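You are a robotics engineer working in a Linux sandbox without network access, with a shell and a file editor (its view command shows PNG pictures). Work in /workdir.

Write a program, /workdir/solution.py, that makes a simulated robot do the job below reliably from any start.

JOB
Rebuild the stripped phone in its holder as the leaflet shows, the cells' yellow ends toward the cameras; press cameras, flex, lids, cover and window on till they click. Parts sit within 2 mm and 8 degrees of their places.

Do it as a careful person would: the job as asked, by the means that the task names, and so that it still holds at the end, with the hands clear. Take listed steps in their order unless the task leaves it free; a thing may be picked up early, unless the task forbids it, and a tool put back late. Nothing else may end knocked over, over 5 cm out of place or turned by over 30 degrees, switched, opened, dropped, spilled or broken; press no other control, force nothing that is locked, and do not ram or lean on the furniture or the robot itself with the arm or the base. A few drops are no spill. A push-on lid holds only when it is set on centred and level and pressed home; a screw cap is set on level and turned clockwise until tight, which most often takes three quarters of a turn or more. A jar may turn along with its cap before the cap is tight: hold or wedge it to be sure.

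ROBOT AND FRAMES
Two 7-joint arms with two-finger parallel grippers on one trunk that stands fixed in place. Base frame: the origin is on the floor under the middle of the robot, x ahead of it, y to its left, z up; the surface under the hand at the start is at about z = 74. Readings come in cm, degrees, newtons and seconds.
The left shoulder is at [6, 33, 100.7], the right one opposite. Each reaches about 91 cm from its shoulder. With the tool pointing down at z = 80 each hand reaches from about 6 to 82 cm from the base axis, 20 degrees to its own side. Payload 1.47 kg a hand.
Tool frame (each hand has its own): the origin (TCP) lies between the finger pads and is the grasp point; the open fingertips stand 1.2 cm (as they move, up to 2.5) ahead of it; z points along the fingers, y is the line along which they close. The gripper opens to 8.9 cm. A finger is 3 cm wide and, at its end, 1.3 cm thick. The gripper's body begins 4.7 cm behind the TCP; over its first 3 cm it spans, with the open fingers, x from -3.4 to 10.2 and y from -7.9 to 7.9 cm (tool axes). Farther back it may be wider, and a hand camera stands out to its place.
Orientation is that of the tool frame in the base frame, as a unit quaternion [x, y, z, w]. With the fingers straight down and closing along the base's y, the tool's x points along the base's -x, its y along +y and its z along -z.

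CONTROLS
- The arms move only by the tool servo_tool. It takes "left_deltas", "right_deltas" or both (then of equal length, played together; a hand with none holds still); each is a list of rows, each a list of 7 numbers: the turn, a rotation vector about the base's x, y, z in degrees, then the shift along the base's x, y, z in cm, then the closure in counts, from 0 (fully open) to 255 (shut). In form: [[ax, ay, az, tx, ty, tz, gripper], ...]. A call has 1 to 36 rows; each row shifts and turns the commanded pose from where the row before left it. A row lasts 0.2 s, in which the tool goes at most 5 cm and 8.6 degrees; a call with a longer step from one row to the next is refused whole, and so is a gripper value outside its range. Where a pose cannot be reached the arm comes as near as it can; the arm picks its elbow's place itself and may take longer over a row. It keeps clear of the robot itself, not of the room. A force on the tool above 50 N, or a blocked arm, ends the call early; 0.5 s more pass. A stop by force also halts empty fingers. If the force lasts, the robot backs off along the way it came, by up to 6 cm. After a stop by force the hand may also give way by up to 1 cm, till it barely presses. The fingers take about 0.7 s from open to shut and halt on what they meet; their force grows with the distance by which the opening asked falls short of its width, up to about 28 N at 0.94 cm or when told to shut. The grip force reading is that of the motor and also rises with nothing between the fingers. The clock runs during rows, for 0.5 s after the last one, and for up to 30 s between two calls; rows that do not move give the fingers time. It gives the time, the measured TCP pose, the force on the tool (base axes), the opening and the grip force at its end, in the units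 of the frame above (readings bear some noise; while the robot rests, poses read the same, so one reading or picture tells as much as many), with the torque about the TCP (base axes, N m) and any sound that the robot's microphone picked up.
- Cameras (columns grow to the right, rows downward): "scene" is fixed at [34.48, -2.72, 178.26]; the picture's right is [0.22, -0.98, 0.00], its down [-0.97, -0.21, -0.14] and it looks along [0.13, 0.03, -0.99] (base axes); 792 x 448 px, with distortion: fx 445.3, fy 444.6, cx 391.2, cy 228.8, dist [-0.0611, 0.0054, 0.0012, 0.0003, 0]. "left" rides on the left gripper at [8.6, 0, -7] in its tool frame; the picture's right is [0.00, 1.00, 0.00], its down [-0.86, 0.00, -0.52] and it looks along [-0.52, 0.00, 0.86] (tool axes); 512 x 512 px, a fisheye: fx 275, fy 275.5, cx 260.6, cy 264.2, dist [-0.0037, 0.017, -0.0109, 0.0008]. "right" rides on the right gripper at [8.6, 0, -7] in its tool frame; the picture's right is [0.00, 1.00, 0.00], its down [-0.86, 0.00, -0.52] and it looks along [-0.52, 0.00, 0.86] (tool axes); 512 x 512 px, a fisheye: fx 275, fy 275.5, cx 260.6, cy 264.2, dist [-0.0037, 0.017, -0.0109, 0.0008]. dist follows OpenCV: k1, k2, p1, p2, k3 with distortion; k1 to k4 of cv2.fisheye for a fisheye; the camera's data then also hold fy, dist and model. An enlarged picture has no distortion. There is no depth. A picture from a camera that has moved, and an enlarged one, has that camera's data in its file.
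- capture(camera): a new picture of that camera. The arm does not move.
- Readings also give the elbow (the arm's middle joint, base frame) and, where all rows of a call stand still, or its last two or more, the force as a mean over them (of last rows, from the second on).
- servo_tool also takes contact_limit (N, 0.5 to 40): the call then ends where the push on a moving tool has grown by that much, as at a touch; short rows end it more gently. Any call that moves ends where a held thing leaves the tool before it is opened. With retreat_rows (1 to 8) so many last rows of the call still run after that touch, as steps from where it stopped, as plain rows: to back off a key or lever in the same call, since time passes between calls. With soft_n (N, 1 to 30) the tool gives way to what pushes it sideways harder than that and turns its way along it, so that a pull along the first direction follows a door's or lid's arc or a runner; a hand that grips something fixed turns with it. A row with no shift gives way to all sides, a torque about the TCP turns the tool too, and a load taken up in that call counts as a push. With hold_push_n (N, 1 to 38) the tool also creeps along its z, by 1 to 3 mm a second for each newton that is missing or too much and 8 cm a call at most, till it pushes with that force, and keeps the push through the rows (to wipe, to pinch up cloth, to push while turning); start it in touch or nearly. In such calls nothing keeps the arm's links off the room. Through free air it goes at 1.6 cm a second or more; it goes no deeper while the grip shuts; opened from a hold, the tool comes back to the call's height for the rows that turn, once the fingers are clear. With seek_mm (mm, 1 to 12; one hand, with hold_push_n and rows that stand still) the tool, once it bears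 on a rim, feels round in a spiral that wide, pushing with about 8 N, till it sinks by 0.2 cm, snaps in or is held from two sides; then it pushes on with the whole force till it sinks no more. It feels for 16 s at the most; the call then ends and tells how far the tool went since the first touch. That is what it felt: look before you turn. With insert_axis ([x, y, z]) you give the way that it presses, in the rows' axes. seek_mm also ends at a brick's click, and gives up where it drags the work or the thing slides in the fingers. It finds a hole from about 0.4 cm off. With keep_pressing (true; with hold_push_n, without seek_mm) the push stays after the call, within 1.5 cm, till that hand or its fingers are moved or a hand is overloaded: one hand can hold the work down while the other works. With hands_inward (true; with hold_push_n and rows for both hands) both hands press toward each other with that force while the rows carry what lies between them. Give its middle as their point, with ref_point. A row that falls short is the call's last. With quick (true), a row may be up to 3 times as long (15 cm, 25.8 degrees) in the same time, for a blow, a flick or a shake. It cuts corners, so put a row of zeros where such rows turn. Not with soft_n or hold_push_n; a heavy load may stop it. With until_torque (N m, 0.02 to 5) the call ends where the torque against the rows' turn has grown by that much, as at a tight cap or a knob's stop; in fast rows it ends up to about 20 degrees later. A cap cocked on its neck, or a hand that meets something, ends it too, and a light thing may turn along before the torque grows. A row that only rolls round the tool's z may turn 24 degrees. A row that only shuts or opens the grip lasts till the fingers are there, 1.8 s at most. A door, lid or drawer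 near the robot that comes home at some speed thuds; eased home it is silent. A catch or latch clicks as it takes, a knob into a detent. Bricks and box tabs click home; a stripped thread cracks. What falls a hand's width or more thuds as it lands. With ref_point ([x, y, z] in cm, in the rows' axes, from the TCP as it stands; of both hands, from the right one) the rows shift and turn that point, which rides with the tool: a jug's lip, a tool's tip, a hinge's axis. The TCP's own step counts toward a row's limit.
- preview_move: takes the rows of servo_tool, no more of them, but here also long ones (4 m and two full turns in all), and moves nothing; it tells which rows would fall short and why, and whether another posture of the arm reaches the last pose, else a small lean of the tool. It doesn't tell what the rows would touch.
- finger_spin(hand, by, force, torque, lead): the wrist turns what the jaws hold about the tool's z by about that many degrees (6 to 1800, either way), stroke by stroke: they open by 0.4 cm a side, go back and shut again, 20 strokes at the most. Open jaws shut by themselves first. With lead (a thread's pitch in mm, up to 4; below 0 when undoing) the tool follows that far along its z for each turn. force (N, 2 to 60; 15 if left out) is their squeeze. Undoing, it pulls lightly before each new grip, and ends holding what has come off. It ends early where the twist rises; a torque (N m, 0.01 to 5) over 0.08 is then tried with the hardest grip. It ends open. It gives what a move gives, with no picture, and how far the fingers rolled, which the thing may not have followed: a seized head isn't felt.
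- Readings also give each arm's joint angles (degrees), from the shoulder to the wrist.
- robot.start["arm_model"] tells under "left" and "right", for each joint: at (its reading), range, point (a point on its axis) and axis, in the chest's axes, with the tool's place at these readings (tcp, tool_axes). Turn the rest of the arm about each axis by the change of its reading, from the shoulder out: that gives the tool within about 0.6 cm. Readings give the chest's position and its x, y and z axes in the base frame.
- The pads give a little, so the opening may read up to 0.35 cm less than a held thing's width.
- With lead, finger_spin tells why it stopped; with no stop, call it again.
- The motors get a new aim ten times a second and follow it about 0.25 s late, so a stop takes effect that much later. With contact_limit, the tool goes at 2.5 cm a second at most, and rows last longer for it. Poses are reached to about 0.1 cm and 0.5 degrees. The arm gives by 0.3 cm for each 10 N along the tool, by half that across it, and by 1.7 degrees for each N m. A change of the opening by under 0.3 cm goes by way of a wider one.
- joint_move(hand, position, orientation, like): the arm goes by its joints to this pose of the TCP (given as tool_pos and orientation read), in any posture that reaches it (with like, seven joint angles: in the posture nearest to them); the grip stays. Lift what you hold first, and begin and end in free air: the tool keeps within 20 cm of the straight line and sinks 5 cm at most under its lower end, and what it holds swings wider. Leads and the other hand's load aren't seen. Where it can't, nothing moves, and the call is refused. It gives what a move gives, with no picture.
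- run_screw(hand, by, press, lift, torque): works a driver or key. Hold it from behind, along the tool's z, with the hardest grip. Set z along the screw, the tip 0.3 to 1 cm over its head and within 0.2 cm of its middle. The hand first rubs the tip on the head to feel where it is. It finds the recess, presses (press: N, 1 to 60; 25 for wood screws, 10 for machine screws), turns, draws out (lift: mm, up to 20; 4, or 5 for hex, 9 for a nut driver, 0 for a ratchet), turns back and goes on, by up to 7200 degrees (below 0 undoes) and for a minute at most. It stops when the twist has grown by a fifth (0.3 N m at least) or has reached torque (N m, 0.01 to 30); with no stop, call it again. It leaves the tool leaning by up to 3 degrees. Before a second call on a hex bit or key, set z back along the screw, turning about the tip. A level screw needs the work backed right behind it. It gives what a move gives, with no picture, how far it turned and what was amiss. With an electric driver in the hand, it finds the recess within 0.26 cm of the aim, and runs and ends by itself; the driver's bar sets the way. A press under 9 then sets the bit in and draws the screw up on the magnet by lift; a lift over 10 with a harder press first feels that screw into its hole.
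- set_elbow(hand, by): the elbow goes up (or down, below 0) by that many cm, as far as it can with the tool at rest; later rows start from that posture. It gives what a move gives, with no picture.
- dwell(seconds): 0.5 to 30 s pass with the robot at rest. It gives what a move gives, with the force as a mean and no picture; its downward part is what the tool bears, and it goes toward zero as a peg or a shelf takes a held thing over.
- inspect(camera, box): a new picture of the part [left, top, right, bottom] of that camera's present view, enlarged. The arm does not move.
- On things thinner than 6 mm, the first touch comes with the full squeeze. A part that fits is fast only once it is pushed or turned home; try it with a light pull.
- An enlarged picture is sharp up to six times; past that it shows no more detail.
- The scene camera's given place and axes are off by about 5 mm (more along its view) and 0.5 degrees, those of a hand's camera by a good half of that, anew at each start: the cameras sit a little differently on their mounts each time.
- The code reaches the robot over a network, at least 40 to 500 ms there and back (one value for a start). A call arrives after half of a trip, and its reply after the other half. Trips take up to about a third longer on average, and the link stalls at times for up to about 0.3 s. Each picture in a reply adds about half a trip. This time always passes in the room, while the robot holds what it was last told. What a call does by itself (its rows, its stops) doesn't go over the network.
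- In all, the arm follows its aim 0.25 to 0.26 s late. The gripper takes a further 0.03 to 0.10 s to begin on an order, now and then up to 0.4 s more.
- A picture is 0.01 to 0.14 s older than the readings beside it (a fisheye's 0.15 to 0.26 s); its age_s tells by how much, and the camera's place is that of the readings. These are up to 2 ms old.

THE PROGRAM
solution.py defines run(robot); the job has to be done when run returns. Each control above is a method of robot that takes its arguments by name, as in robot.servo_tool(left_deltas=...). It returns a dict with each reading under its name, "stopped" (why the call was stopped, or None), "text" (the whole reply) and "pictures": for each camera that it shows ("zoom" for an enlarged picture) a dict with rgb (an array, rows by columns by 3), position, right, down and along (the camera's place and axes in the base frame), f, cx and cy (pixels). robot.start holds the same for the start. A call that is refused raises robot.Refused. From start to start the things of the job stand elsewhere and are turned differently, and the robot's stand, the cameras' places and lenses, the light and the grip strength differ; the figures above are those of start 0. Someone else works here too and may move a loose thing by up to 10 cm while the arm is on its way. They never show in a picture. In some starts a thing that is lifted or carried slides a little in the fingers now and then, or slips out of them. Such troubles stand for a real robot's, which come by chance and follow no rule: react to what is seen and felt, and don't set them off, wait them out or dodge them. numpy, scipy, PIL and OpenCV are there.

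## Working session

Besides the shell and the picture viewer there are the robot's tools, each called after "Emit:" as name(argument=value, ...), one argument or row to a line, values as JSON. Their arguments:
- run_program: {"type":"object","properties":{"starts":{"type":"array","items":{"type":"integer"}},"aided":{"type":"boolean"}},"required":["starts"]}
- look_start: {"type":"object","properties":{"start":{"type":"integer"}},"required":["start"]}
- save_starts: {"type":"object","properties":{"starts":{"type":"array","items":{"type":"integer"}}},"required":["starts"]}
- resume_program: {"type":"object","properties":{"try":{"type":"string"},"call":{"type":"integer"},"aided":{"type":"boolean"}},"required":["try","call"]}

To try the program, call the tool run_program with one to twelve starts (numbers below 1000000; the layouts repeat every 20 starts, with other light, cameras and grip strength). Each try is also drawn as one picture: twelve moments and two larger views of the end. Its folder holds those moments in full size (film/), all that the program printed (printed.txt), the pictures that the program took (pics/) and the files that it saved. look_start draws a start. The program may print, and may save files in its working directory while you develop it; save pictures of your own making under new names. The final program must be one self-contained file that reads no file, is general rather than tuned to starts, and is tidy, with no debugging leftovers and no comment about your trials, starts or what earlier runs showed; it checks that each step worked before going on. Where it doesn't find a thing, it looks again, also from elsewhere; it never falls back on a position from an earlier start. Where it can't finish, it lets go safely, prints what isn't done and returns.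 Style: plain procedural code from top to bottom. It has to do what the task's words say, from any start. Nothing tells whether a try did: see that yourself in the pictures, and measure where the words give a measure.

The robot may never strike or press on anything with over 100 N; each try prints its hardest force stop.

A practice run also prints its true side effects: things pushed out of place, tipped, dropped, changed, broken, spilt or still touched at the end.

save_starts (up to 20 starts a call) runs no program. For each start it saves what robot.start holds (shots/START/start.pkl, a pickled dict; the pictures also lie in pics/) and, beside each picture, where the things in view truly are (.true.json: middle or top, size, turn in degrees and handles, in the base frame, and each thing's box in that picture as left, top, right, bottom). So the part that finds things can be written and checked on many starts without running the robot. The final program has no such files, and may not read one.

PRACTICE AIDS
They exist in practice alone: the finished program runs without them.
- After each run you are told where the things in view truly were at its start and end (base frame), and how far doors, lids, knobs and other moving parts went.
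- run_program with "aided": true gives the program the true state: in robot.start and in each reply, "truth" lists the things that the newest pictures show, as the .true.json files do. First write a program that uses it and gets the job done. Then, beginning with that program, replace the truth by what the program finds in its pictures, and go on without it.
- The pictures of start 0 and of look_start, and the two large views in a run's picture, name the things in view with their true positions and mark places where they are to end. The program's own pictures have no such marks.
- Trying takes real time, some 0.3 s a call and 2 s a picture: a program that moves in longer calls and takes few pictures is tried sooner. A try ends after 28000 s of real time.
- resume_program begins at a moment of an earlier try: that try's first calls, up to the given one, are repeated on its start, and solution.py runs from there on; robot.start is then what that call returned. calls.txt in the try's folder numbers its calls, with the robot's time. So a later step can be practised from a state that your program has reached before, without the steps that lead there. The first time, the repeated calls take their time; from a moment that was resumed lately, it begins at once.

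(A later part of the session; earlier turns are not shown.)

```bash
cd /workdir && wc -l src/*.py && cat src/g_look.py
```

```text
    17 src/a_head.py
   151 src/b_shapes.py
   241 src/c_geometry.py
   111 src/d_fit.py
   176 src/e_search.py
   239 src/f_arm.py
   478 src/g_look.py
   403 src/h_handle.py
   117 src/i_place.py
   186 src/j_run.py
  2119 total
# ---------------------------------------------------------------------------------------------
# Looking about
# ---------------------------------------------------------------------------------------------
# The job is a dict of all that is known:
#   robot, hands    and busy, the hand that is over the work
#   holder          the pose of the phone in its holder; noted, a picture of it from before this step
#   filled          the seats that are done; clicks, how many were heard for the part in hand
#   loose           the things seen so far, each a dict of name, pose, score and, once measured, flat
#   lost            the parts that fell; missed, the place where one was last looked for in vain
#   failed          the hand's poses at grips that failed; slid, the places that things were slid from

OVERVIEW_BOX, FINGERS_BOX = (130, 40, 390, 300), (112, 140, 412, 440)
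SURVEY_RADIUS = 11.5
DRAB = ("black", "silver", "white")     # colours that the holder has too
RASTER = np.moveaxis(np.mgrid[-8.2:8.2:0.05, -5.3:5.3:0.05, 0.4:0.5][..., 0], 0, -1)


def finger_edges():
    """The outline of the open fingers as the hand's camera sees it, in the hand's frame."""
    lines = [((1.4, 4.417, 1.9), (1.4, 4.417, -0.8), (1, -1, 0), 14),       # start, end, outward, samples
             ((1, 4.445, -1.058), (-1, 4.445, -1.058), (0, -1, -1), 12),
             ((-1.5, 4.85, -1.036), (-1.5, 5.15, -1.036), (-1, 0, -1), 6),
             ((-1.5, 5.2, 0.2), (-1.5, 5.2, -0.9), (-1, 1, 0), 10)]
    rows = []
    for side in (1, -1):
        for *vectors, count in lines:
            start, end, out = np.array(vectors, float) * (1, side, 1)
            rows += [[point, unit(end - start), unit(out), unit(CAMERA[:3, 3]), NONE, unit(np.ones(3))]
                     for point in np.linspace(start, end, count)]
    return np.array(rows)


def table_level(job):
    return job["holder"][2, 3] - FLOOR_HEIGHT


def seat_pose(job, seat):
    return job["holder"] @ pose_at(SEATS[seat][1])


def part_of(thing):
    return PART_OF.get(thing["name"], thing["name"])


def middle_of(thing):
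    return apply(thing["pose"], UP * MODELS[thing["name"]]["height"] / 2)


def phone_solids(job, grow=0.0):
    return [solid for seat in job["filled"] for solid in solids_of(SHAPES[SEATS[seat][0]], seat_pose(job, seat), grow)]


def balance(hand, views):
    """Set the camera's gain so that the table, which fills most of the views, has its usual colour."""
    table = np.median([np.median(view["rgb"][::4, ::4], (0, 1)) for view in views], 0)
    gain = (TABLE_COLOUR / table).astype(np.float32)
    hand["gain"] = hand["gain"] * gain
    for view in views:
        view["rgb"] *= gain


def holder_in(view, z, low, high):
    """The holder's pose in the view and the share of its edges that show there."""
    rough = [match for plan in busy_plans(view, z, low, high) for match in rough_poses(plan, "holder", count=2)]
    return best_of(track([view], "holder", pose @ pose_at(NONE, yaw), (1, 1, 1, 0.5, 0.5, 10), (0.5, 0.3, 0.2, 0.1))
                   for _, pose in sorted(rough, key=lambda match: -match[0])[:3] for yaw in (0, 180))


def find_holder(job, hand):
    """Look down from high up, from one place after another, till the holder shows."""
    for x, y in ((44, 7), (56, 7), (44, 22), (56, 20), (44, -8)):
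        swing(job, hand, pose_at((x, y * hand["side"], 104), 180))
        job["busy"] = hand
        view = picture_of(job, hand, OVERVIEW_BOX)
        balance(hand, [view])
        pose, share = holder_in(view, 74 + FLOOR_HEIGHT, np.array([15, -50]), np.array([85, 50]))
        if share > 0.7:
            return pose_at(pose[:3, 3], yaw_of(pose))
    raise RuntimeError("the holder was not found")


def calibrate(job, hand):
    """Measure how the camera sits on the hand: its tilt from the level phone, its place from the
    fingers. Gives the holder's pose as this hand sees it."""
    model, fingers = MODELS["holder"], finger_edges()
    walls = np.concatenate([FLOOR_EDGES, *WALLS.values()])
    mounts, seen = [], []
    for yaw in (45, 135, -135, -45, 90, 180, 0, -90):
        pose = pose_at(job["holder"][:3, 3] + UP * 7.4, hand["side"] * yaw) @ pose_at((5, 0, 0))
        if len(mounts) == 2 or not within_reach(job, hand, pose) or travel(job, hand, pose):
            continue
        move(job, hand, width=OPENING)
        view = picture_of(job, hand, OVERVIEW_BOX)
        holder, _ = holder_in(view, job["holder"][2, 3], job["holder"][:2, 3] - 12, job["holder"][:2, 3] + 12)
        if holder is None:
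            continue
        holder, share = fit([view], walls, model["blocks"], holder, (1, 1, 1, 1, 1, 3), (0.08, 0.05, 0.04, 0.03))
        level = turn(np.degrees(np.cross(holder[:3, 2], UP)))
        camera = inverse(view["hand"]) @ pose_at(view["pose"][:3, 3], axes=level @ view["pose"][:3, :3])
        own = dict(picture_of(job, hand, FINGERS_BOX), pose=camera, fingers=[])
        reaches = (1.0, 0.6, 0.3, 0.15, 0.08, 0.04, 0.03)
        off, fingers_share = fit([own], fingers, [], np.eye(4), (0.5, 0.5, 0.5, 0.08, 0.08, 0.4), reaches)
        if min(share, fingers_share) > 0.7:
            mounts.append(inverse(off) @ camera)
            seen.append((view["hand"], inverse(view["pose"]) @ holder))
    if not mounts:
        raise RuntimeError(f"the {hand['name']} camera could not be calibrated")
    hand["mount"] = mean_pose(mounts)
    return [pose @ hand["mount"] @ holder for pose, holder in seen]


def mean_pose(poses):
    axes = Rotation.from_matrix([pose[:3, :3] for pose in poses]).mean().as_matrix()
    return pose_at(np.mean([pose[:3, 3] for pose in poses], 0), axes=axes)


def overhead(job, point, hands):
    """One of the hands, its pose and the point on the table, as a list, for a view down on that
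    point: from straight above, or else from as far out as the leaflet and the arm allow."""
    middle, point = job["holder"][:3, 3], np.r_[point[:2], table_level(job)]
    for back in (0, 6, 12, 18):
        eye = np.array([point[0] - back, point[1], middle[2] + 17.4])
        poses = [pose_at(eye, yaw) @ pose_at((8.6, 0, 0)) for yaw in ((90, 270) if back else QUARTERS)]
        poses.sort(key=lambda pose: np.linalg.norm(pose[:2, 3] - middle[:2] + (3, 0)))
        choices = [(hand, pose, point) for hand in hands for pose in poses if within_reach(job, hand, pose)]
        if choices and eye[0] < middle[0] + 19:
            return choices[:1]
    return []


def nearer_first(job, point):
    return sorted(job["hands"], key=lambda hand: -hand["side"] * point[1])


def grid_views(job, xs=(16, 2, -12)):
    """A hand, its pose and a point for each view of a grid that covers the table round the holder."""
    places = [(x, y, 0) for row, y in enumerate((-34, -18, -2, 14, 28)) for x in xs[::1 - 2 * (row % 2)]]
    points = job["holder"][:3, 3] + places
    return [choice for point in points for choice in overhead(job, point, nearer_first(job, point))]


def wanted(job):
    """The names of the parts that are not in the phone yet, as often as they occur."""
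    return [name for seat, (name, _) in SEATS.items() if seat not in job["filled"]]


def missing(job):
    return job["lost"] & {*wanted(job)}


def plausible(job, view, thing):
    """Whether a sighting may be of a part, and not of the table's front edge, the other kit on the
    left or a drawing on the leaflet. Toward those it has to be the surer, and have table round it."""
    middle, radius = middle_of(thing), MODELS[thing["name"]]["radius"]
    x, y, _ = middle - job["holder"][:3, 3]
    if x < 19 and y < 35:
        return x > -18.7
    ring = middle + (radius + 0.8) * bearings(15)
    colours = colour_index(sample(view["rgb"], project(view, ring)[0][None]))
    least = 0.3 if x < 25.5 and y < 37 else 0.5
    if thing["name"] != part_of(thing) and (x > 25.5 or y > 35):
        return False
    return thing["score"] > least and LIKENESS[list(COLOURS).index("table"), colours].mean() > 90


def ways_of(job, part):
    """The shapes in which to look for a part: once it is lost, it may lie on any face."""
    return [part, *FALLEN[part]] if part in job["lost"] else [part]


def sightings(view, plans, name, level, tilts, doubt):
    """The few things in the plans that look most like the shape with its foot at about the level."""
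    model = MODELS[name]
    rough = [match for plan in plans for match in rough_poses(plan, name, tilts, count=3 if len(plans) == 1 else 2)]
    for merit, pose in sorted(rough, key=lambda match: -match[0])[:3]:
        sight = view["pose"][:3, 3] - pose[:3, 3]
        pose = shifted(pose, sight * (level - pose[2, 3]) / sight[2])
        pose, share = track([view], name, pose, doubt, FINE[:3] * max(1, model["size"] / 2.5))
        yield dict(name=name, pose=pose, score=share * np.sqrt(merit * colour_match(view, model, pose)))


def things_on_table(job, view):
    """Whatever looks like one of the wanted parts on the table, in a view from overhead. Any
    patch of about its size may be a lost part."""
    middle, table = job["holder"][:3, 3], table_level(job)
    plans = list(busy_plans(view, table + 0.5, middle[:2] - (22, 46), middle[:2] + (38, 42)))
    names = {name for part in (*wanted(job), "rest") for name in ways_of(job, part)}
    things = [thing for name in names for thing in sightings(view, plans, name, table, (0,), (1, 1, 0.3, 2, 2, 20))]
    for plan in plans:
        x, y, _ = plan["middle"] - middle
        size, pose = max(plan["seen"].shape) * plan["pitch"], on_table(job, pose_at(plan["middle"]))
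        if x < 20 and -38 < y < 34:
            things += [dict(name=part, pose=pose, score=0.4) for part in missing(job)
                       if 1.4 * MODELS[part]["radius"] < size < 2.4 * MODELS[part]["radius"] + 3]
    return [thing for thing in things if plausible(job, view, thing)]


def things_on_phone(job, view):
    """Whatever looks like a lost part on the phone or its holder, in a view from overhead."""
    level = job["holder"][:3, 3] + UP * 0.2
    if not in_picture(view, project(view, level)[0], -100):
        return []
    plans = [plan_round(view, level + UP * 0.6, np.array([10.0, 7.0]))]
    return [thing for part in missing(job) for name in ways_of(job, part)
            for thing in sightings(view, plans, name, level[2], (0, 18), (1, 1, 0.7, 8, 8, 20))]


def is_fitted(job, thing):
    """Whether the sighting is of a part that already sits in the phone."""
    return any(SEATS[seat][0] == part_of(thing) and np.linalg.norm((seat_pose(job, seat) - thing["pose"])[:2, 3]) < 1.2
               and abs(wrap(yaw_of(thing["pose"]) - yaw_of(job["holder"]), 180)) < 10 for seat in job["filled"])


def on_holder(job, thing):
    x, y, _ = np.abs(apply(inverse(job["holder"]), middle_of(thing)))
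    return (x < 8.2 and y < 3.8) or (x < 0.8 and y < 7.2) or thing["pose"][2, 3] > table_level(job) + 1.5


def discount(job, thing):
    """By how much to doubt a sighting where the holder, or for a lost part another thing, is."""
    if part_of(thing) not in job["lost"]:
        return 0.5 if on_holder(job, thing) else 1.0
    known = [other for other in believed(job) if other["score"] > 0.45 and part_of(other) not in missing(job)]
    return 0.35 if on_holder(job, thing) or any(covers(other, middle_of(thing), 0.3) for other in known) else 1.0


def remember(job, views):
    """Add what the views show to what is known, best first, each thing once."""
    things = [thing for view in views for thing in things_on_table(job, view) + things_on_phone(job, view)]
    things = [dict(thing, score=thing["score"] * discount(job, thing)) for thing in things if not is_fitted(job, thing)]
    things, job["loose"] = job["loose"] + [thing for thing in things if thing["score"] > 0.15], []
    for thing in sorted(things, key=lambda thing: -thing["score"]):
        if not any(part_of(other) == part_of(thing) and covers(other, middle_of(thing), 0.3) for other in job["loose"]):
            job["loose"].append(thing)


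def covers(thing, point, margin=0.0):
    """Whether the thing lies over or under the point."""
    flat = pose_at(middle_of(thing), yaw_of(thing["pose"]))
    return depth_in(SHAPES[thing["name"]][0], apply(inverse(flat), point)) > -margin


def believed(job):
    """The sightings that best account for the parts: no more of a kind than there are, and none
    that is only a poorer reading of another."""
    left, chosen = wanted(job) + ["rest"], []
    for second_round in (False, True):
        for thing in job["loose"]:
            shared = any(covers(other, middle_of(thing)) for other in chosen)
            if part_of(thing) in left and not any(other is thing for other in chosen) and (second_round or not shared):
                left.remove(part_of(thing))
                chosen.append(thing)
    return chosen


def others(job, thing):
    return [other for other in job["loose"] if other is not thing]


def forget(job, thing):
    job["loose"] = others(job, thing)


def survey(job):
    """Look over the whole table, first with the busy hand and then with the other."""
    for hand in sorted(job["hands"], key=lambda hand: hand is not job["busy"]):
        own = [(pose, point) for chosen, pose, point in grid_views(job) if chosen is hand][::hand["side"]]
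        views = [look_at(job, hand, point, SURVEY_RADIUS) for pose, point in own if not travel(job, hand, pose)]
        if views:
            balance(hand, views)
        remember(job, views)


def glance(job, hand, pose, point):
    if not travel(job, hand, pose):
        remember(job, [look_at(job, hand, point, SURVEY_RADIUS)])


def look_for(job, part, point):
    """Look down on the place where the part was lost or left to fall."""
    job["lost"].add(part)
    job["missed"] = point
    for choice in overhead(job, point, nearer_first(job, point)):
        glance(job, *choice)


def holder_view(job, hand, pose):
    """A view of the holder from the pose overhead, with its colours at the points of the raster."""
    travel(job, hand, pose)
    view = look_at(job, hand, job["holder"][:3, 3], SURVEY_RADIUS)
    colours = sample(view["rgb"], project(view, apply(job["holder"], RASTER))[0])
    return dict(view, raster=cv2.GaussianBlur(colours, (0, 0), 1.2))


def note_holder(job):
    """Keep a picture of the holder as it is now, to tell later what has fallen on it."""
    hands = sorted(job["hands"], key=lambda hand: hand is not job["busy"])
    hand, pose, _ = overhead(job, job["holder"][:3, 3], hands)[0]
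    job["noted"] = hand, pose, holder_view(job, hand, pose)["raster"]


def changed_patches(before, now):
    """Where two pictures of the holder differ by more than a shift, brightness and glare: patches,
    each as its points in the phone's frame, the largest first."""
    now, points, near = now[8:-8, 8:-8], RASTER[8:-8, 8:-8], np.ones((3, 3), np.uint8)
    column, row = cv2.minMaxLoc(cv2.matchTemplate(before, now, cv2.TM_CCOEFF_NORMED))[3]
    before = before[row:row + now.shape[0], column:column + now.shape[1]]
    before, now = np.minimum((before, now * np.median(before / (now + 1), (0, 1))), 215)
    change = np.maximum(now - cv2.dilate(before, near), cv2.erode(before, near) - now).max(2)
    changed = ndimage.binary_opening(change > 30, near)
    labels, count = ndimage.label(ndimage.binary_dilation(changed, iterations=12))
    patches = [points[changed & (labels == index + 1)] for index in range(count)]
    return sorted((patch for patch in patches if len(patch) > 60), key=len, reverse=True)


def recognise(job, views, name, pose, doubt, reaches):
    """Fit a shape from a near guess. Its score asks for its edges and its colours, and that it is
    not sunk in the table or the phone."""
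    model = MODELS[name]
    pose, _ = track(views, name, pose, doubt, reaches)
    pose, share = fit_among(views, model["edges"], SHAPES[name], pose, doubt, (), 0.15 * AROUND)
    colours = min(1.0, 2.5 * np.mean([colour_match(view, model, pose) for view in views]))
    points = apply(pose, model["spots"][model["spots"][:, 2] > model["height"] - 0.01]) - UP * 0.08
    sunk = hidden(points, points + UP, solids_of(SHAPES["holder"] + FIXTURES, job["holder"]) + phone_solids(job)).mean()
    possible = pose[2, 3] > table_level(job) - 0.45 and tilt_of(pose) < (42 if PART_OF[name] in job["lost"] else 60)
    return pose, share * colours * (1 - sunk) * possible


def lying_flat(job, view, name, middle):
    """The best fit of the shape as lying flat on the table near the point."""
    model = MODELS[name]
    plan = plan_round(view, np.r_[middle[:2], table_level(job) + model["height"]], model["radius"] + 1.5)
    fits = [recognise(job, [view], name, pose, (1, 1, 0.12, 0.4, 0.4, 20), FINE[:3] * max(1, model["size"] / 2.5))
            for _, pose in rough_poses(plan, name, count=2)]
    return best_of(fits) if fits else (pose_at(middle), 0.0)


def explained(change, name, pose):
    """The share of a changed patch that the shape covers at the pose; all of it if there is none."""
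    return covers(dict(name=name, pose=pose), change["patch"], 0.6).mean() if change else 1.0


def along_sight(views, name, pose, eye):
    """The pose moved toward the eye or away from it, to where the views bear it out best."""
    starts = [shifted(pose, unit(eye - pose[:3, 3]) * along) for along in np.arange(-2.1, 2.2, 0.3)]
    return max(starts, key=lambda start: track(views, name, start, np.full(6, 0.01), (0.15,))[1])


def lying_anyhow(job, views, name, middle, guess, change):
    """The best fit of the shape at any height and tilt, in views from different sides. The view in
    which a change was seen only suggests poses."""
    model = MODELS[name]
    reaches, doubt = FINE[:3] * max(1, model["size"] / 2.5), (1, 1, 1, 15, 15, 20)
    tilts = (0, 18, 35, 50) if model["radius"] < 2.5 else (0, 12, 24, 36) if PART_OF[name] in job["lost"] else (0, 12)
    fits = [recognise(job, views, name, guess, doubt, (0.3, *reaches))]
    for view in views + ([change] if change else []):
        rough = rough_poses(plan_round(view, middle + UP * 0.4, model["radius"] + 1.5), name, tilts, count=6)
        rough.sort(key=lambda match: -match[0] * explained(change, name, match[1]))
        poses = [track([view], name, pose, doubt, reaches)[0] for _, pose in rough[:2]]
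        if change and rough:
            levelled, _ = track([view], name, upright(rough[0][1]), (1, 1, 1, 1, 1, 20), (0.4, 0.3, *reaches))
            poses += [rough[0][1], levelled]
        poses = [along_sight(views, name, pose, view["pose"][:3, 3]) for pose in poses]
        fits += [recognise(job, views, name, pose, doubt, (0.25, *reaches)) for pose in poses]
    return best_of((pose, score * min(1.0, 1.4 * explained(change, name, pose))) for pose, score in fits)


def evidence(views, name, pose, score):
    """By how many edges and colours a fit is borne out more than not: a marked face beats a plain one."""
    model = MODELS[name]
    edges = sum(len(visible_edges(view, model["edges"], pose, SHAPES[name], ())) for view in views)
    return (score - 0.5) * edges * np.sqrt(len({*model["colours"]}))


def highest_corner(name, pose):
    """How high the highest corner of a shape's foot is."""
    return pose[2, 3] + np.abs(pose[2, :2]) @ SHAPES[name][0][2:4] / 2


def is_flat(job, pose):
    return abs(pose[2, 3] - table_level(job)) < 0.25 and tilt_of(pose) < 2.5


def on_table(job, pose):
    return pose_at(np.r_[pose[:2, 3], table_level(job)], yaw_of(pose))


def viewpoints(job, hand, point):
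    """Poses at the travel height from which the hand's camera sees the point past open fingers."""
    level = np.r_[point[:2], travel_height(job)]
    poses = [pose_at(level, yaw_of(hand["aim"]) + yaw) @ pose_at((ahead, 0, 0))
             for ahead in (0, 8, -5) for yaw in (0, 90, -90, 45, -45, 135, -135, 180)]
    farthest = max(point[0], job["holder"][0, 3] + 19) + 0.5
    return [pose for pose in poses if pose[0, 3] < farthest and within_reach(job, hand, pose)]


def second_view(job, hand, first, point, radius):
    """A view of the point from another side than the first, as a list; empty if there is none."""
    for pose in viewpoints(job, hand, point):
        if np.linalg.norm(apply(pose, CAMERA[:3, 3]) - first["pose"][:3, 3]) > 7 and not travel(job, hand, pose):
            return [look_at(job, hand, point, radius)]
    return []


def is_another(job, views, name, pose, score):
    """Whether the fit takes up the room of a fitted part, or of a loose one that the views bear out better."""
    thing = dict(name=name, pose=pose)
    for other in believed(job):
        top = top_under(middle_of(thing)[None], solids_of(SHAPES[other["name"]], other["pose"]), 0.0)
        if part_of(other) not in (PART_OF[name], "rest") and top > pose[2, 3] + 0.2:
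            if recognise(job, views, other["name"], other["pose"], (1, 1, 0.3, 3, 3, 20), (0.3, *FINE[:3]))[1] > score:
                return True
    return is_fitted(job, thing)


def measure(job, hand, thing):
    """Measure the thing from where the hand is, and from a second side unless it plainly lies
    flat on the table. Gives whether it is there; if not, it is forgotten."""
    if hand["asked"] < OPENING:
        move(job, hand, width=OPENING)
    part, middle, change = part_of(thing), middle_of(thing), thing.pop("change", None)
    radius = 1.15 * MODELS[part]["radius"] + 1.5
    views = [look_at(job, hand, middle, radius)]
    fits = {name: lying_flat(job, views[0], name, middle) for name in ways_of(job, part)}
    if len(fits) > 1 or fits[part][1] < 0.78 or not is_flat(job, fits[part][0]) or crowded(job, thing):
        views += second_view(job, hand, views[0], middle, radius)
        fits = {name: lying_anyhow(job, views, name, middle, guess, change) for name, (guess, _) in fits.items()}
    least = {name: 0.45 if name == part else 0.65 if SHAPES[name][0][7] in DRAB else 0.53 for name in fits}
    names = [name for name in fits if fits[name][1] > least[name] and not is_another(job, views, name, *fits[name])]
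    if not names:
        forget(job, thing)
        return False
    name = max(names, key=lambda name: evidence(views, name, *fits[name]))
    pose, score = fits[name]
    thing.update(name=name, pose=pose, score=1 + score)
    low = highest_corner(name, pose) < table_level(job) + 0.45
    thing["flat"] = is_flat(job, pose) or (low and not crowded(job, thing))
    if thing["flat"]:
        thing["pose"] = on_table(job, pose)
    remember(job, [])
    return True


def footprint(thing, margin):
    """Points round the thing's outline as seen from above, at a margin from it."""
    _, _, length, width, radius = SHAPES[thing["name"]][0][:5]
    points = [point for point, _ in outline(length + 2 * margin, width + 2 * margin, radius + margin, 0.3)]
    return apply(pose_at(middle_of(thing), yaw_of(thing["pose"])), points)


def obstacles(job, but=None):
    solids = solids_of(SHAPES["holder"] + FIXTURES, job["holder"]) + phone_solids(job)
    for thing in believed(job):
        if thing is not but:
            solids += solids_of(SHAPES[thing["name"]], thing["pose"], 0.05)
    return solids


def crowded(job, thing):
    """Whether the thing is so near another that one may lie on the other."""
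    points = np.r_[footprint(thing, 0.3), [middle_of(thing)]]
    return top_under(points, obstacles(job, thing), 0.0) > 0


def sight_phone(job, view, solids):
    """The phone's pose in a close view, from its holder, its empty pockets and its parts."""
    edges = [HOLDER_EDGES] + [walls for seat, walls in WALLS.items() if seat not in job["filled"]]
    for seat in job["filled"]:
        placed = moved_edges(MODELS[SEATS[seat][0]]["edges"], pose_at(SEATS[seat][1]))
        edges.append(placed[placed[:, 0, 2] > 0.4])
    edges, solids = np.concatenate(edges), phone_solids(job, -0.02) + solids
    doubt, fits = (0.1, 0.1, 0.07, 0.08, 0.08, 0.08), []
    for far in (0.13, 0.28):
        shifts = far * AROUND @ view["pose"][:3, :3].T
        fits.append(fit_among([view], edges, SHAPES["holder"], job["holder"], doubt, solids, shifts))
        if fits[-1][1] > 0.65:
            break
    return best_of(fits)
```

```bash
cd /workdir && cat src/h_handle.py
```

```text
# ---------------------------------------------------------------------------------------------
# Gripping
# ---------------------------------------------------------------------------------------------

SLACK = 0.5             # by which the fingers are wider than a part as they come down over it
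SQUEEZE = 0.45          # by which they are asked to be narrower, for about 11 N
LEAST_DEPTH = 0.33      # the pads begin 0.2 above the fingertips


def holds_across(name, width):
    return (width > 7) == (name in BY_THE_ENDS)


def grips_on(job, name, pose, solids, slack, glancing=False):
    """The ways to take a part at the pose by its highest block: over the fingers' whole width, or
    glancing, with only their edges. Each has a point between the fingertips, level with the middle
    of the block's top, the room for the fingers below that point, and the depth that they need."""
    blocks = sorted((block for block in SHAPES[name] if block[6] > block[5]), key=lambda block: block[6])
    x, y, length, width, _, _, top, _ = BY_THE_ENDS.get(name, blocks[-1])
    solids = solids + solids_of(blocks[:-1], pose)
    grips = []
    for yaw in range(0, 360, 15 if period_of(name) == 1 else 90):
        span, across = (length, width) if yaw % 180 == 0 else (width, length)
        if not holds_across(name, across):
            continue
        axes = pose[:3, :3] @ turn(UP * yaw)
        slant = np.arcsin(abs(axes[2, 1]))
        centred = pose_at(apply(pose, (x, y, top)), np.degrees(np.arctan2(-axes[0, 1], axes[1, 1])))
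        half = span / 2 * np.hypot(*axes[:2, 0])
        spare = (FINGER_WIDTH / 2 + half - 0.6) if glancing else min(abs(FINGER_WIDTH - span) / 2 + 0.2, 1.0)
        outer = np.linspace(across / 2 + 0.05, (across + slack) / 2 + FINGER_THICKNESS, 7)
        prints = grid(np.linspace(-0.5, 0.5, 17) * (FINGER_WIDTH + 0.25), np.r_[outer, -outer])
        for offset in np.linspace(-1, 1, 17 if glancing else 9) * (1.0 if period_of(name) == 1 else spare):
            point = centred @ pose_at((offset, 0, 0))
            room = point[2, 3] - top_under(apply(point, prints), solids, table_level(job))
            ends = np.clip((offset - FINGER_WIDTH / 2, offset + FINGER_WIDTH / 2), -half, half) + (0.4, -0.4)
            need = LEAST_DEPTH + across / 2 * np.sin(slant) - max(ends * axes[2, 0])
            grips.append(dict(yaw=yaw, offset=offset, point=point, width=across, half=half, room=room, need=need,
                              slant=slant, lean=0))
    return grips


def leaned(grip, lean):
    return dict(grip, point=leaning(grip["point"], lean), lean=lean)


def hand_at(grip, depth):
    """The hand's pose when its tips reach the depth below the grip's point."""
    corner = np.sin(np.radians(abs(grip["lean"]))) * FINGER_WIDTH / 2
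    return shifted(grip["point"] @ pose_at(UP * tip_drop(grip["width"])), UP * (corner - depth))


def above(job, pose):
    return at_height(pose, travel_height(job))


def strain(job, hand, pose):
    """A small cost for a stretched arm, a wrung wrist and a change of hands, and a larger one for
    the left arm near the right and for a grip like one that has failed; infinite if the hand
    cannot come down on the pose."""
    if not (within_reach(job, hand, pose) and within_reach(job, hand, above(job, pose))):
        return np.inf
    out = np.linalg.norm(pose[:2, 3] - SHOULDER[:2] * (1, hand["side"]))
    roll = posture(hand, pose)[6]
    alike = [np.linalg.norm((pose - old)[:3, 3]) for old in job["failed"]
             if abs(wrap(yaw_of(pose) - yaw_of(old), 180)) < 20]
    again = sum(0.4 / (1 + distance) for distance in alike if distance < 3)
    across = max(-18 - pose[1, 3], 0) * (hand["side"] > 0)
    return 0.004 * max(out - 55, 0) + 0.0003 * abs(roll) + 0.03 * (hand is not job["busy"]) + 0.1 * across + again


def cheapest(plans):
    return min((plan for plan in plans if plan["cost"] < np.inf), key=lambda plan: plan["cost"], default=None)


def plan_fitting(job, thing, seat):
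    """The best hand and grip for taking a part that lies flat straight to its seat, or None."""
    name, solids = thing["name"], obstacles(job, thing)
    picks = [grip for grip in grips_on(job, name, thing["pose"], solids, SLACK) if grip["room"] > LEAST_DEPTH]
    puts = grips_on(job, name, seat_pose(job, seat), solids, 0.3)
    plans = []
    for hand in job["hands"]:
        own = [[(grip, strain(job, hand, hand_at(grip, 0.4))) for grip in grips] for grips in (picks, puts)]
        for (pick, pick_cost), (put, put_cost) in product(*own):
            if abs(pick["offset"] - put["offset"]) < 1e-6 and (pick["yaw"] - put["yaw"]) % period_of(name) == 0:
                depth = min(pick["room"], float(np.clip(put["room"] - 0.05, 0.45, 0.6)))
                gap = max(depth - put["room"], 0)
                camera = np.linalg.norm(apply(put["point"], CAMERA[:3, 3])[:2] - job["holder"][:2, 3])
                cost = gap + max(0.4 - depth, 0) + 0.08 * abs(pick["offset"]) + 0.004 * camera + pick_cost + put_cost
                plans.append(dict(cost=cost, hand=hand, take=pick, put=put, depth=depth, gap=gap))
    return cheapest(plans)


def plan_taking(job, thing):
    """The best hand and grip for only lifting the part, or None. To reach far the hand may lean;
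    it then needs more depth where its low corner is beyond the part."""
    name, slack = thing["name"], SLACK + 0.3 * (not thing.get("flat", True))
    far = np.linalg.norm(np.abs(middle_of(thing)[:2]) - SHOULDER[:2]) > 70
    leans = [0, *(way * lean for lean in (4, 8, 12, 17, 22, 28)[:6 if far else 3] for way in (1, -1))]
    plans = []
    for straight in grips_on(job, name, thing["pose"], obstacles(job, thing), slack, glancing=True):
        for hand in job["hands"]:
            for lean in leans:
                grip, angle = leaned(straight, lean), np.radians(abs(lean))
                beyond = np.sign(lean) * grip["offset"] + FINGER_WIDTH / 2 * np.cos(angle) - grip["half"] + 0.4
                need = grip["need"] + max(beyond, 0) * np.tan(angle)
                depth = min(grip["room"], max(min(MODELS[name]["height"] + 0.05, 0.6), need + 0.25))
                lack, effort = max(need + 0.07 - depth, 0), strain(job, hand, hand_at(grip, depth))
                if effort < np.inf:
                    cost = 3 * lack + grip["slant"] + 0.08 * abs(grip["offset"]) + 0.03 * abs(lean) + effort
                    plans.append(dict(cost=cost, hand=hand, take=grip, depth=max(depth, need), lack=lack))
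                    break
    return cheapest(plans)


def holding(hand):
    return width_of(hand) > hand["asked"] + SQUEEZE / 3


def take(job, thing, plan):
    """Grip the thing as planned and lift it. Gives its pose in the hand's frame, or None."""
    hand, grip, name, depth = plan["hand"], plan["take"], thing["name"], plan["depth"]
    radius = MODELS[name]["radius"] + 0.9
    goal = hand_at(grip, depth)
    there = hand is job["busy"] and np.abs(above(job, goal) - hand["aim"]).max() < 0.3
    if not there and travel(job, hand, above(job, goal)):
        return None
    move(job, hand, above(job, goal), grip["width"] + SLACK + 0.3 * (not thing["flat"]), rest=0)
    move(job, hand, shifted(goal, UP * (depth + 0.5 + 2 * grip["slant"])), step=0.5, contact_limit=5)

    # Centre the fingers on the part as it lies now.
    view = look_at(job, hand, middle_of(thing), radius)
    doubt = (0.3, 0.3, 0.05, 0.2, 0.2, 3) if thing["flat"] else (0.3, 0.3, 0.1, 1, 1, 2)
    pose, share = track([view], name, thing["pose"], doubt, (0.3, *FINE))
    if share < 0.45:
        return None
    miss = (pose @ inverse(thing["pose"]) @ goal - view["hand"])[:3, 3]
    twist = wrap(yaw_of(pose) - yaw_of(thing["pose"])) * (period_of(name) > 1)
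    goal = pose_at(hand["aim"][:3, 3] + miss, axes=turn(UP * twist) @ hand["aim"][:3, :3])
    move(job, hand, at_height(goal, hand["aim"][2, 3]), rest=0)

    # Take the depth from a touch on what the part lies on, where the fingers have room for that.
    spare, bearing = grip["room"] - depth, {}
    if thing["flat"] and spare < 0.4:
        move(job, hand, shifted(goal, -UP * (spare + 0.3)), step=0.1, contact_limit=2)
        if spare > 0.12:
            move(job, hand, shifted(hand["aim"], UP * spare), rest=0)
        else:
            depth, bearing = grip["room"], dict(wait=4, hold_push_n=1.5, insert_axis=[0, 0, -1])
    else:
        move(job, hand, goal, step=0.1, contact_limit=2)
    blocked = hand["aim"][2, 3] > goal[2, 3] + depth + 0.2
    if not blocked:
        move(job, hand, width=grip["width"] * np.cos(grip["slant"]) - SQUEEZE, rest=3, **bearing)
    if blocked or not holding(hand) or width_of(hand) > grip["width"] + 0.25 + grip["slant"]:
        job["failed"].append(goal)
        return None

    move(job, hand, shifted(hand["aim"], UP * 1.2), step=0.4)
    held = inverse(hand_at(grip, depth - 0.02)) @ thing["pose"]
    if thing["flat"]:
        view = look_at(job, hand, apply(hand["aim"] @ held, UP * 0.3), radius)
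        pose, share = track([view], name, view["hand"] @ held, (0.2, 0.2, 0.04, 1, 1, 1.5), (0.25, *FINE))
        held = inverse(view["hand"]) @ pose if share > 0.45 else None
    return held if holding(hand) else None


def let_go(job, hand):
    """Open the fingers a little and lift them clear."""
    move(job, hand, width=max(width_of(hand) + 0.4, hand["asked"]), rest=2)
    move(job, hand, shifted(hand["aim"], UP * 1.0), step=0.5, rest=0)
    rise(job, hand)


def free_places(job, hand, thing, held, suits):
    """Poses of the hand that would lay the held thing on bare table that suits it, away from where
    it lay: the roomiest and nearest first."""
    solids, middle = obstacles(job, thing) + solids_of(SHAPES[thing["name"]], thing["pose"]), job["holder"][:3, 3]
    _, _, length, width = SHAPES[thing["name"]][0][:4]
    spots = at_height(job["holder"], table_level(job) - held[2, 3])[:3, 3] + grid(range(-13, 12, 2), range(-30, 27, 2))
    beyond = np.maximum(np.linalg.norm(spots[:, :2] - SHOULDER[:2] * (1, -1), axis=1) - 62, 0)
    spots = spots[np.argsort(np.linalg.norm(spots - hand["aim"][:3, 3], axis=1) + 10 * beyond)]
    yaws = sorted(range(0, 360, 20), key=lambda yaw: abs(wrap(yaw - yaw_of(hand["aim"]))))
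    for margin in (3.0, 1.8, 0.8):
        area = grid(*(np.arange(-side / 2 - margin, side / 2 + margin + 0.2, 0.4) for side in (length, width)))
        for spot in spots:
            if top_under(spot + 0.7 * margin * AROUND, solids, 0.0):
                continue
            for pose in (pose_at(spot, yaw) for yaw in yaws):
                lying = on_table(job, pose @ held)
                points = apply(lying, area)
                bare = points[:, 0].min() > middle[0] - 19 and not top_under(points, solids, 0.0)
                if bare and strain(job, hand, pose) < 0.15 and suits(lying):
                    yield pose


def lower(job, hand, z):
    """Bring the hand down till what it holds touches, at about the height z."""
    move(job, hand, at_height(hand["aim"], z + 2.0), step=1.0, rest=0, contact_limit=4)
    move(job, hand, at_height(hand["aim"], z - 1.0), step=0.15, contact_limit=2)


def lay_down(job, hand, thing, held, suits=lambda pose: True):
    """Lay the held thing on a free place, and look for it if it is lost on the way."""
    pose = next(free_places(job, hand, thing, held, suits), at_height(hand["aim"], table_level(job) - held[2, 3]))
    forget(job, thing)
    travel(job, hand, above(job, pose))
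    if holding(hand):
        lower(job, hand, pose[2, 3])
    kept, lying = holding(hand), on_table(job, hand["aim"] @ held)
    let_go(job, hand)
    if kept:
        job["loose"].insert(0, dict(name=thing["name"], pose=lying, score=0.95))
    else:
        look_for(job, part_of(thing), lying[:3, 3])


def clear_sightings(job, thing):
    """Forget a part that has been taken up, and the poorer readings of it."""
    job["loose"] = [other for other in others(job, thing)
                    if other["score"] > 0.5 or not covers(thing, middle_of(other), 0.5)]


def top_of(name, pose, along=0.0):
    """A level pose on the top of the part, at a share of its length from the middle."""
    x, y, length, _, _, _, top, _ = max(SHAPES[name], key=lambda block: block[6])
    return upright(pose @ pose_at((x + along * length, y, top)))


def bring_tips(job, choices):
    """Bring a hand's shut fingertips over the best of the choices, each a cost and a pose for the
    tips. Gives that choice with its hand and the hand's pose, as a list; empty if no hand gets there."""
    plans = [dict(choice, hand=hand, pose=shifted(choice["tips"], UP * tip_drop(0)))
             for choice in choices for hand in job["hands"]]
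    plan = cheapest(dict(plan, cost=plan["cost"] + strain(job, plan["hand"], plan["pose"])) for plan in plans)
    if plan is None or travel(job, plan["hand"], above(job, plan["pose"])):
        return []
    move(job, plan["hand"], width=0, rest=0)
    return [plan]


def press(job, spot, solids, force, drag=NONE):
    """Press on the spot with shut fingertips, so that they miss the solids as far as may be. With a
    drag, slide what is there that far."""
    prints, choices = grid(np.linspace(-1.65, 1.65, 12), np.linspace(-1.35, 1.35, 10)), []
    for yaw in QUARTERS:
        for offset in grid((0, -0.5, 0.5, -1, 1, -1.5, 1.5), (0, -0.6, 0.6, -1.2, 1.2)):
            tips = spot @ pose_at(NONE, yaw) @ pose_at(offset)
            room = tips[2, 3] - top_under(apply(tips, prints), solids, 0.0)
            cost = max(0.15 - room, 0) * 4 + 0.05 * np.linalg.norm(offset) + 0.5 * (np.abs(offset).max() > 1.1)
            choices.append(dict(cost=cost, tips=tips))
    for plan in bring_tips(job, choices):
        hand = plan["hand"]
        move(job, hand, shifted(plan["pose"], UP * 1.2), step=0.5, rest=0, contact_limit=force)
        move(job, hand, shifted(plan["pose"], -UP * (0.5 + force / 30)), step=0.1, contact_limit=force)
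        if drag.any():
            goal = shifted(hand["aim"], drag + 0.05 * unit(drag))
            move(job, hand, goal, step=0.04, wait=3, rest=3, hold_push_n=force)
            move(job, hand, shifted(hand["aim"], UP * 0.5), step=0.05, rest=0)
        rise(job, hand)


def push(job, thing, solids, way):
    """Push the thing square-on with the side of the shut fingertips, as nearly along the way as
    lets them pass over the solids."""
    length, width, top = *SHAPES[thing["name"]][0][2:4], MODELS[thing["name"]]["height"]
    stroke, choices = 2.8 + max(length, width) / 4, []
    swept = grid(np.arange(-1.7, stroke + 1.7, 0.3), np.linspace(-1.7, 1.7, 12))
    for yaw, aside in product(QUARTERS, (0, -0.3, 0.3)):
        along, across = (length, width) if yaw % 180 == 0 else (width, length)
        edge = upright(thing["pose"] @ pose_at(UP * top, yaw) @ pose_at((-along / 2, aside * across, 0)))
        tips = edge @ pose_at((-2.0, 0, 0))
        room = edge[2, 3] - top_under(apply(tips, swept), solids, table_level(job)) - 0.2
        cost = 4 * max(0.3 - room, 0) + 0.5 * (1 - way @ edge[:3, 0]) ** 2 + 0.5 * abs(aside)
        tips = shifted(tips, -UP * min(room, 0.6))
        choices += [dict(cost=cost, tips=tips @ pose_at(NONE, roll), way=edge[:3, 0]) for roll in QUARTERS]
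    for plan in bring_tips(job, choices):
        hand = plan["hand"]
        if not move(job, hand, plan["pose"], step=0.3, contact_limit=3)["stopped"]:
            move(job, hand, shifted(hand["aim"], stroke * plan["way"]), step=0.1, contact_limit=5)
            move(job, hand, shifted(hand["aim"], -0.5 * plan["way"]), rest=0)
        rise(job, hand)


def slide_clear(job, thing):
    """Slide the thing away from what stands highest round it: under the fingertips or, if it is
    large and slopes, before them. Where one has not moved it, the other is tried."""
    solids, middle = obstacles(job, thing), middle_of(thing)
    ring = np.concatenate([footprint(thing, margin) for margin in (0.3, 1.0, 1.7)])
    heights = [top_under(point[None], solids, table_level(job)) - table_level(job) for point in ring]
    inward = unit(job["holder"][:3, 3] - middle + (0.1, 0, 0))
    way = unit((heights @ unit(middle - ring) + 0.01 * inward) * (1, 1, 0))
    slopes = MODELS[thing["name"]]["radius"] > 2.5 and tilt_of(thing["pose"]) > 8
    if sum(np.linalg.norm(middle - old) < 0.8 for old in job["slid"]) % 2 != slopes:
        push(job, thing, solids, way)
    else:
        press(job, top_of(thing["name"], thing["pose"]), solids, 3, 2.5 * way)
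    job["slid"].append(middle)
    job["failed"] = [old for old in job["failed"] if not covers(thing, old[:3, 3], 1.5)]
    thing.update(pose=shifted(thing["pose"], 1.2 * way), score=0.49)
    thing.pop("flat")


def failures_at(job, thing):
    return sum(covers(thing, old[:3, 3], 1.5) for old in job["failed"])


def set_aside(job, thing, **options):
    """Take the thing from wherever it lies, and lay it flat where there is room round it. If there
    is no grip with room for the fingers, or it has slipped them twice, only slide it clear."""
    plan = plan_taking(job, thing)
    if plan is None or plan["lack"] > 0.2 or failures_at(job, thing) >= 2:
        return slide_clear(job, thing)
    held = take(job, thing, plan)
    if held is None:
        thing.pop("flat")
        let_go(job, plan["hand"])
    else:
        clear_sightings(job, thing)
        lay_down(job, plan["hand"], thing, held, **options)


# ---------------------------------------------------------------------------------------------
# Righting a part that has fallen over
# ---------------------------------------------------------------------------------------------
# The hand takes the part with a corner of its fingers while it leans far to one side, and sets it
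# down leaning to the other. That rolls the part onto its next face. A slender part is stood on its
# end a little past the upright, so that it tips on by itself.

FAR_LEAN, CAMERA_LEAN = 65, 39      # as far as the hand's body and its camera clear the table


@cache
def hull_of(width):
    """Points on those sides of the hand that come low when it leans."""
    def line(x, half, z):
        return grid((x,), np.linspace(-half, half, 2 + int(2.5 * half))) + UP * z

    fingers = [line(x, width / 2 + 2 + max(z, 0), z) for x in (-1.5, 1.5) for z in np.arange(-2, 4.7, 0.8)]
    camera = [line(x, 2.5, 6) for x in np.arange(-10.2, -3, 0.8)]
    body = [line(-3.4, 7, 4.7)] + [line(3.4 + z // 12, 7, z) for z in np.arange(4.7, 29, 1.5)]
    box = [line(5.5, 2.5, z) for z in np.arange(8, 12, 0.9)]
    return np.concatenate(fingers + camera + body + box)


def hand_clear(job, pose, width, solids):
    """Whether the leaning hand keeps off the robot, the leaflet, the wall and all on the table."""
    points = apply(pose, hull_of(width))
    x, y, _ = (points - job["holder"][:3, 3]).T
    low = points[:, 2] < travel_height(job)
    inside = points[:, 0].min() > 20 and x.max() < 21 and y.min() > -40 and y[low].max() < 33
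    return inside and not hidden(points - UP * 0.4, points + UP, solids).any()


def plan_rolling(job, name, pose, solids):
    """The best hand and grip for rolling a shape over where it lies at the pose, or None. Rolls
    toward the right come first, so that one carries on from the other; only a flex on its side
    shows which way its top is."""
    body, top, plans = BY_THE_ENDS.get(name, SHAPES[name][0]), MODELS[name]["height"], []
    step = 180 if "on its" in name else 15 if period_of(name) == 1 else 90
    for yaw in range(180 * (name == "flex on its side"), 360, step):
        length, width = body[2:4] if yaw % 180 == 0 else body[3:1:-1]
        slender = length > 6 * top or "board" in name
        inside = np.clip(length - 2.4, min(length - 0.15, 0.8 if period_of(name) == 1 else 0.5), 3.2)
        offset = length / 2 - inside - FINGER_WIDTH / 2 * np.cos(np.radians(FAR_LEAN))
        point = pose @ pose_at((*body[:2], top), yaw) @ pose_at((offset, 0, 0))
        grip = dict(yaw=yaw, offset=offset, point=point, width=width, room=top, slant=0)
        fits = np.degrees(np.arcsin(min((length - inside + 0.3) / FINGER_WIDTH, 1)))
        back, hanging = min(fits, CAMERA_LEAN if slender else 90 - FAR_LEAN), max(length - inside - 2.4, 0)
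        start, end = hand_at(leaned(grip, FAR_LEAN), top), hand_at(leaned(grip, -back), top - hanging)
        if not holds_across(name, width) or not all(hand_clear(job, stage, width, solids) for stage in (start, end)):
            continue
        for hand in job["hands"]:
            if hand["side"] * pose[1, 3] > -8 and within_reach(job, hand, start):
                cost = sum(strain(job, hand, stage) for stage in (start, upright(start), *stages(start, end)))
                cost += (yaw_of(start) < 0) - slender * length
                plans.append(dict(cost=cost, hand=hand, take=leaned(grip, FAR_LEAN), depth=top, end=end))
    return cheapest(plans)


def roll_over(job, thing):
    """Roll the thing onto its next face. Where there is no room for that, or the grip has failed,
    move it to a better place."""
    def plan_at(pose, margin=0.2):
        return plan_rolling(job, thing["name"], pose, [(box, half + (margin, margin, 0.2)) for box, half in solids])

    def roomy(pose):
        return all(plan_at(pose @ pose_at(NONE, yaw), 1.2) for yaw in (-5, 5))

    solids = obstacles(job, thing)
    plan = thing["flat"] and not failures_at(job, thing) and plan_at(thing["pose"])
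    if not plan:
        return set_aside(job, thing, suits=roomy)
    hand, height = plan["hand"], max(travel_height(job), plan["end"][2, 3] + 3)
    if take(job, thing, plan) is not None:
        move(job, hand, at_height(hand["aim"], height), step=1.0, rest=0)
        if not lean_to(job, hand, at_height(plan["end"], height)):
            lower(job, hand, plan["end"][2, 3])
    let_go(job, hand)
    forget(job, thing)
    look_for(job, part_of(thing), middle_of(thing))
```

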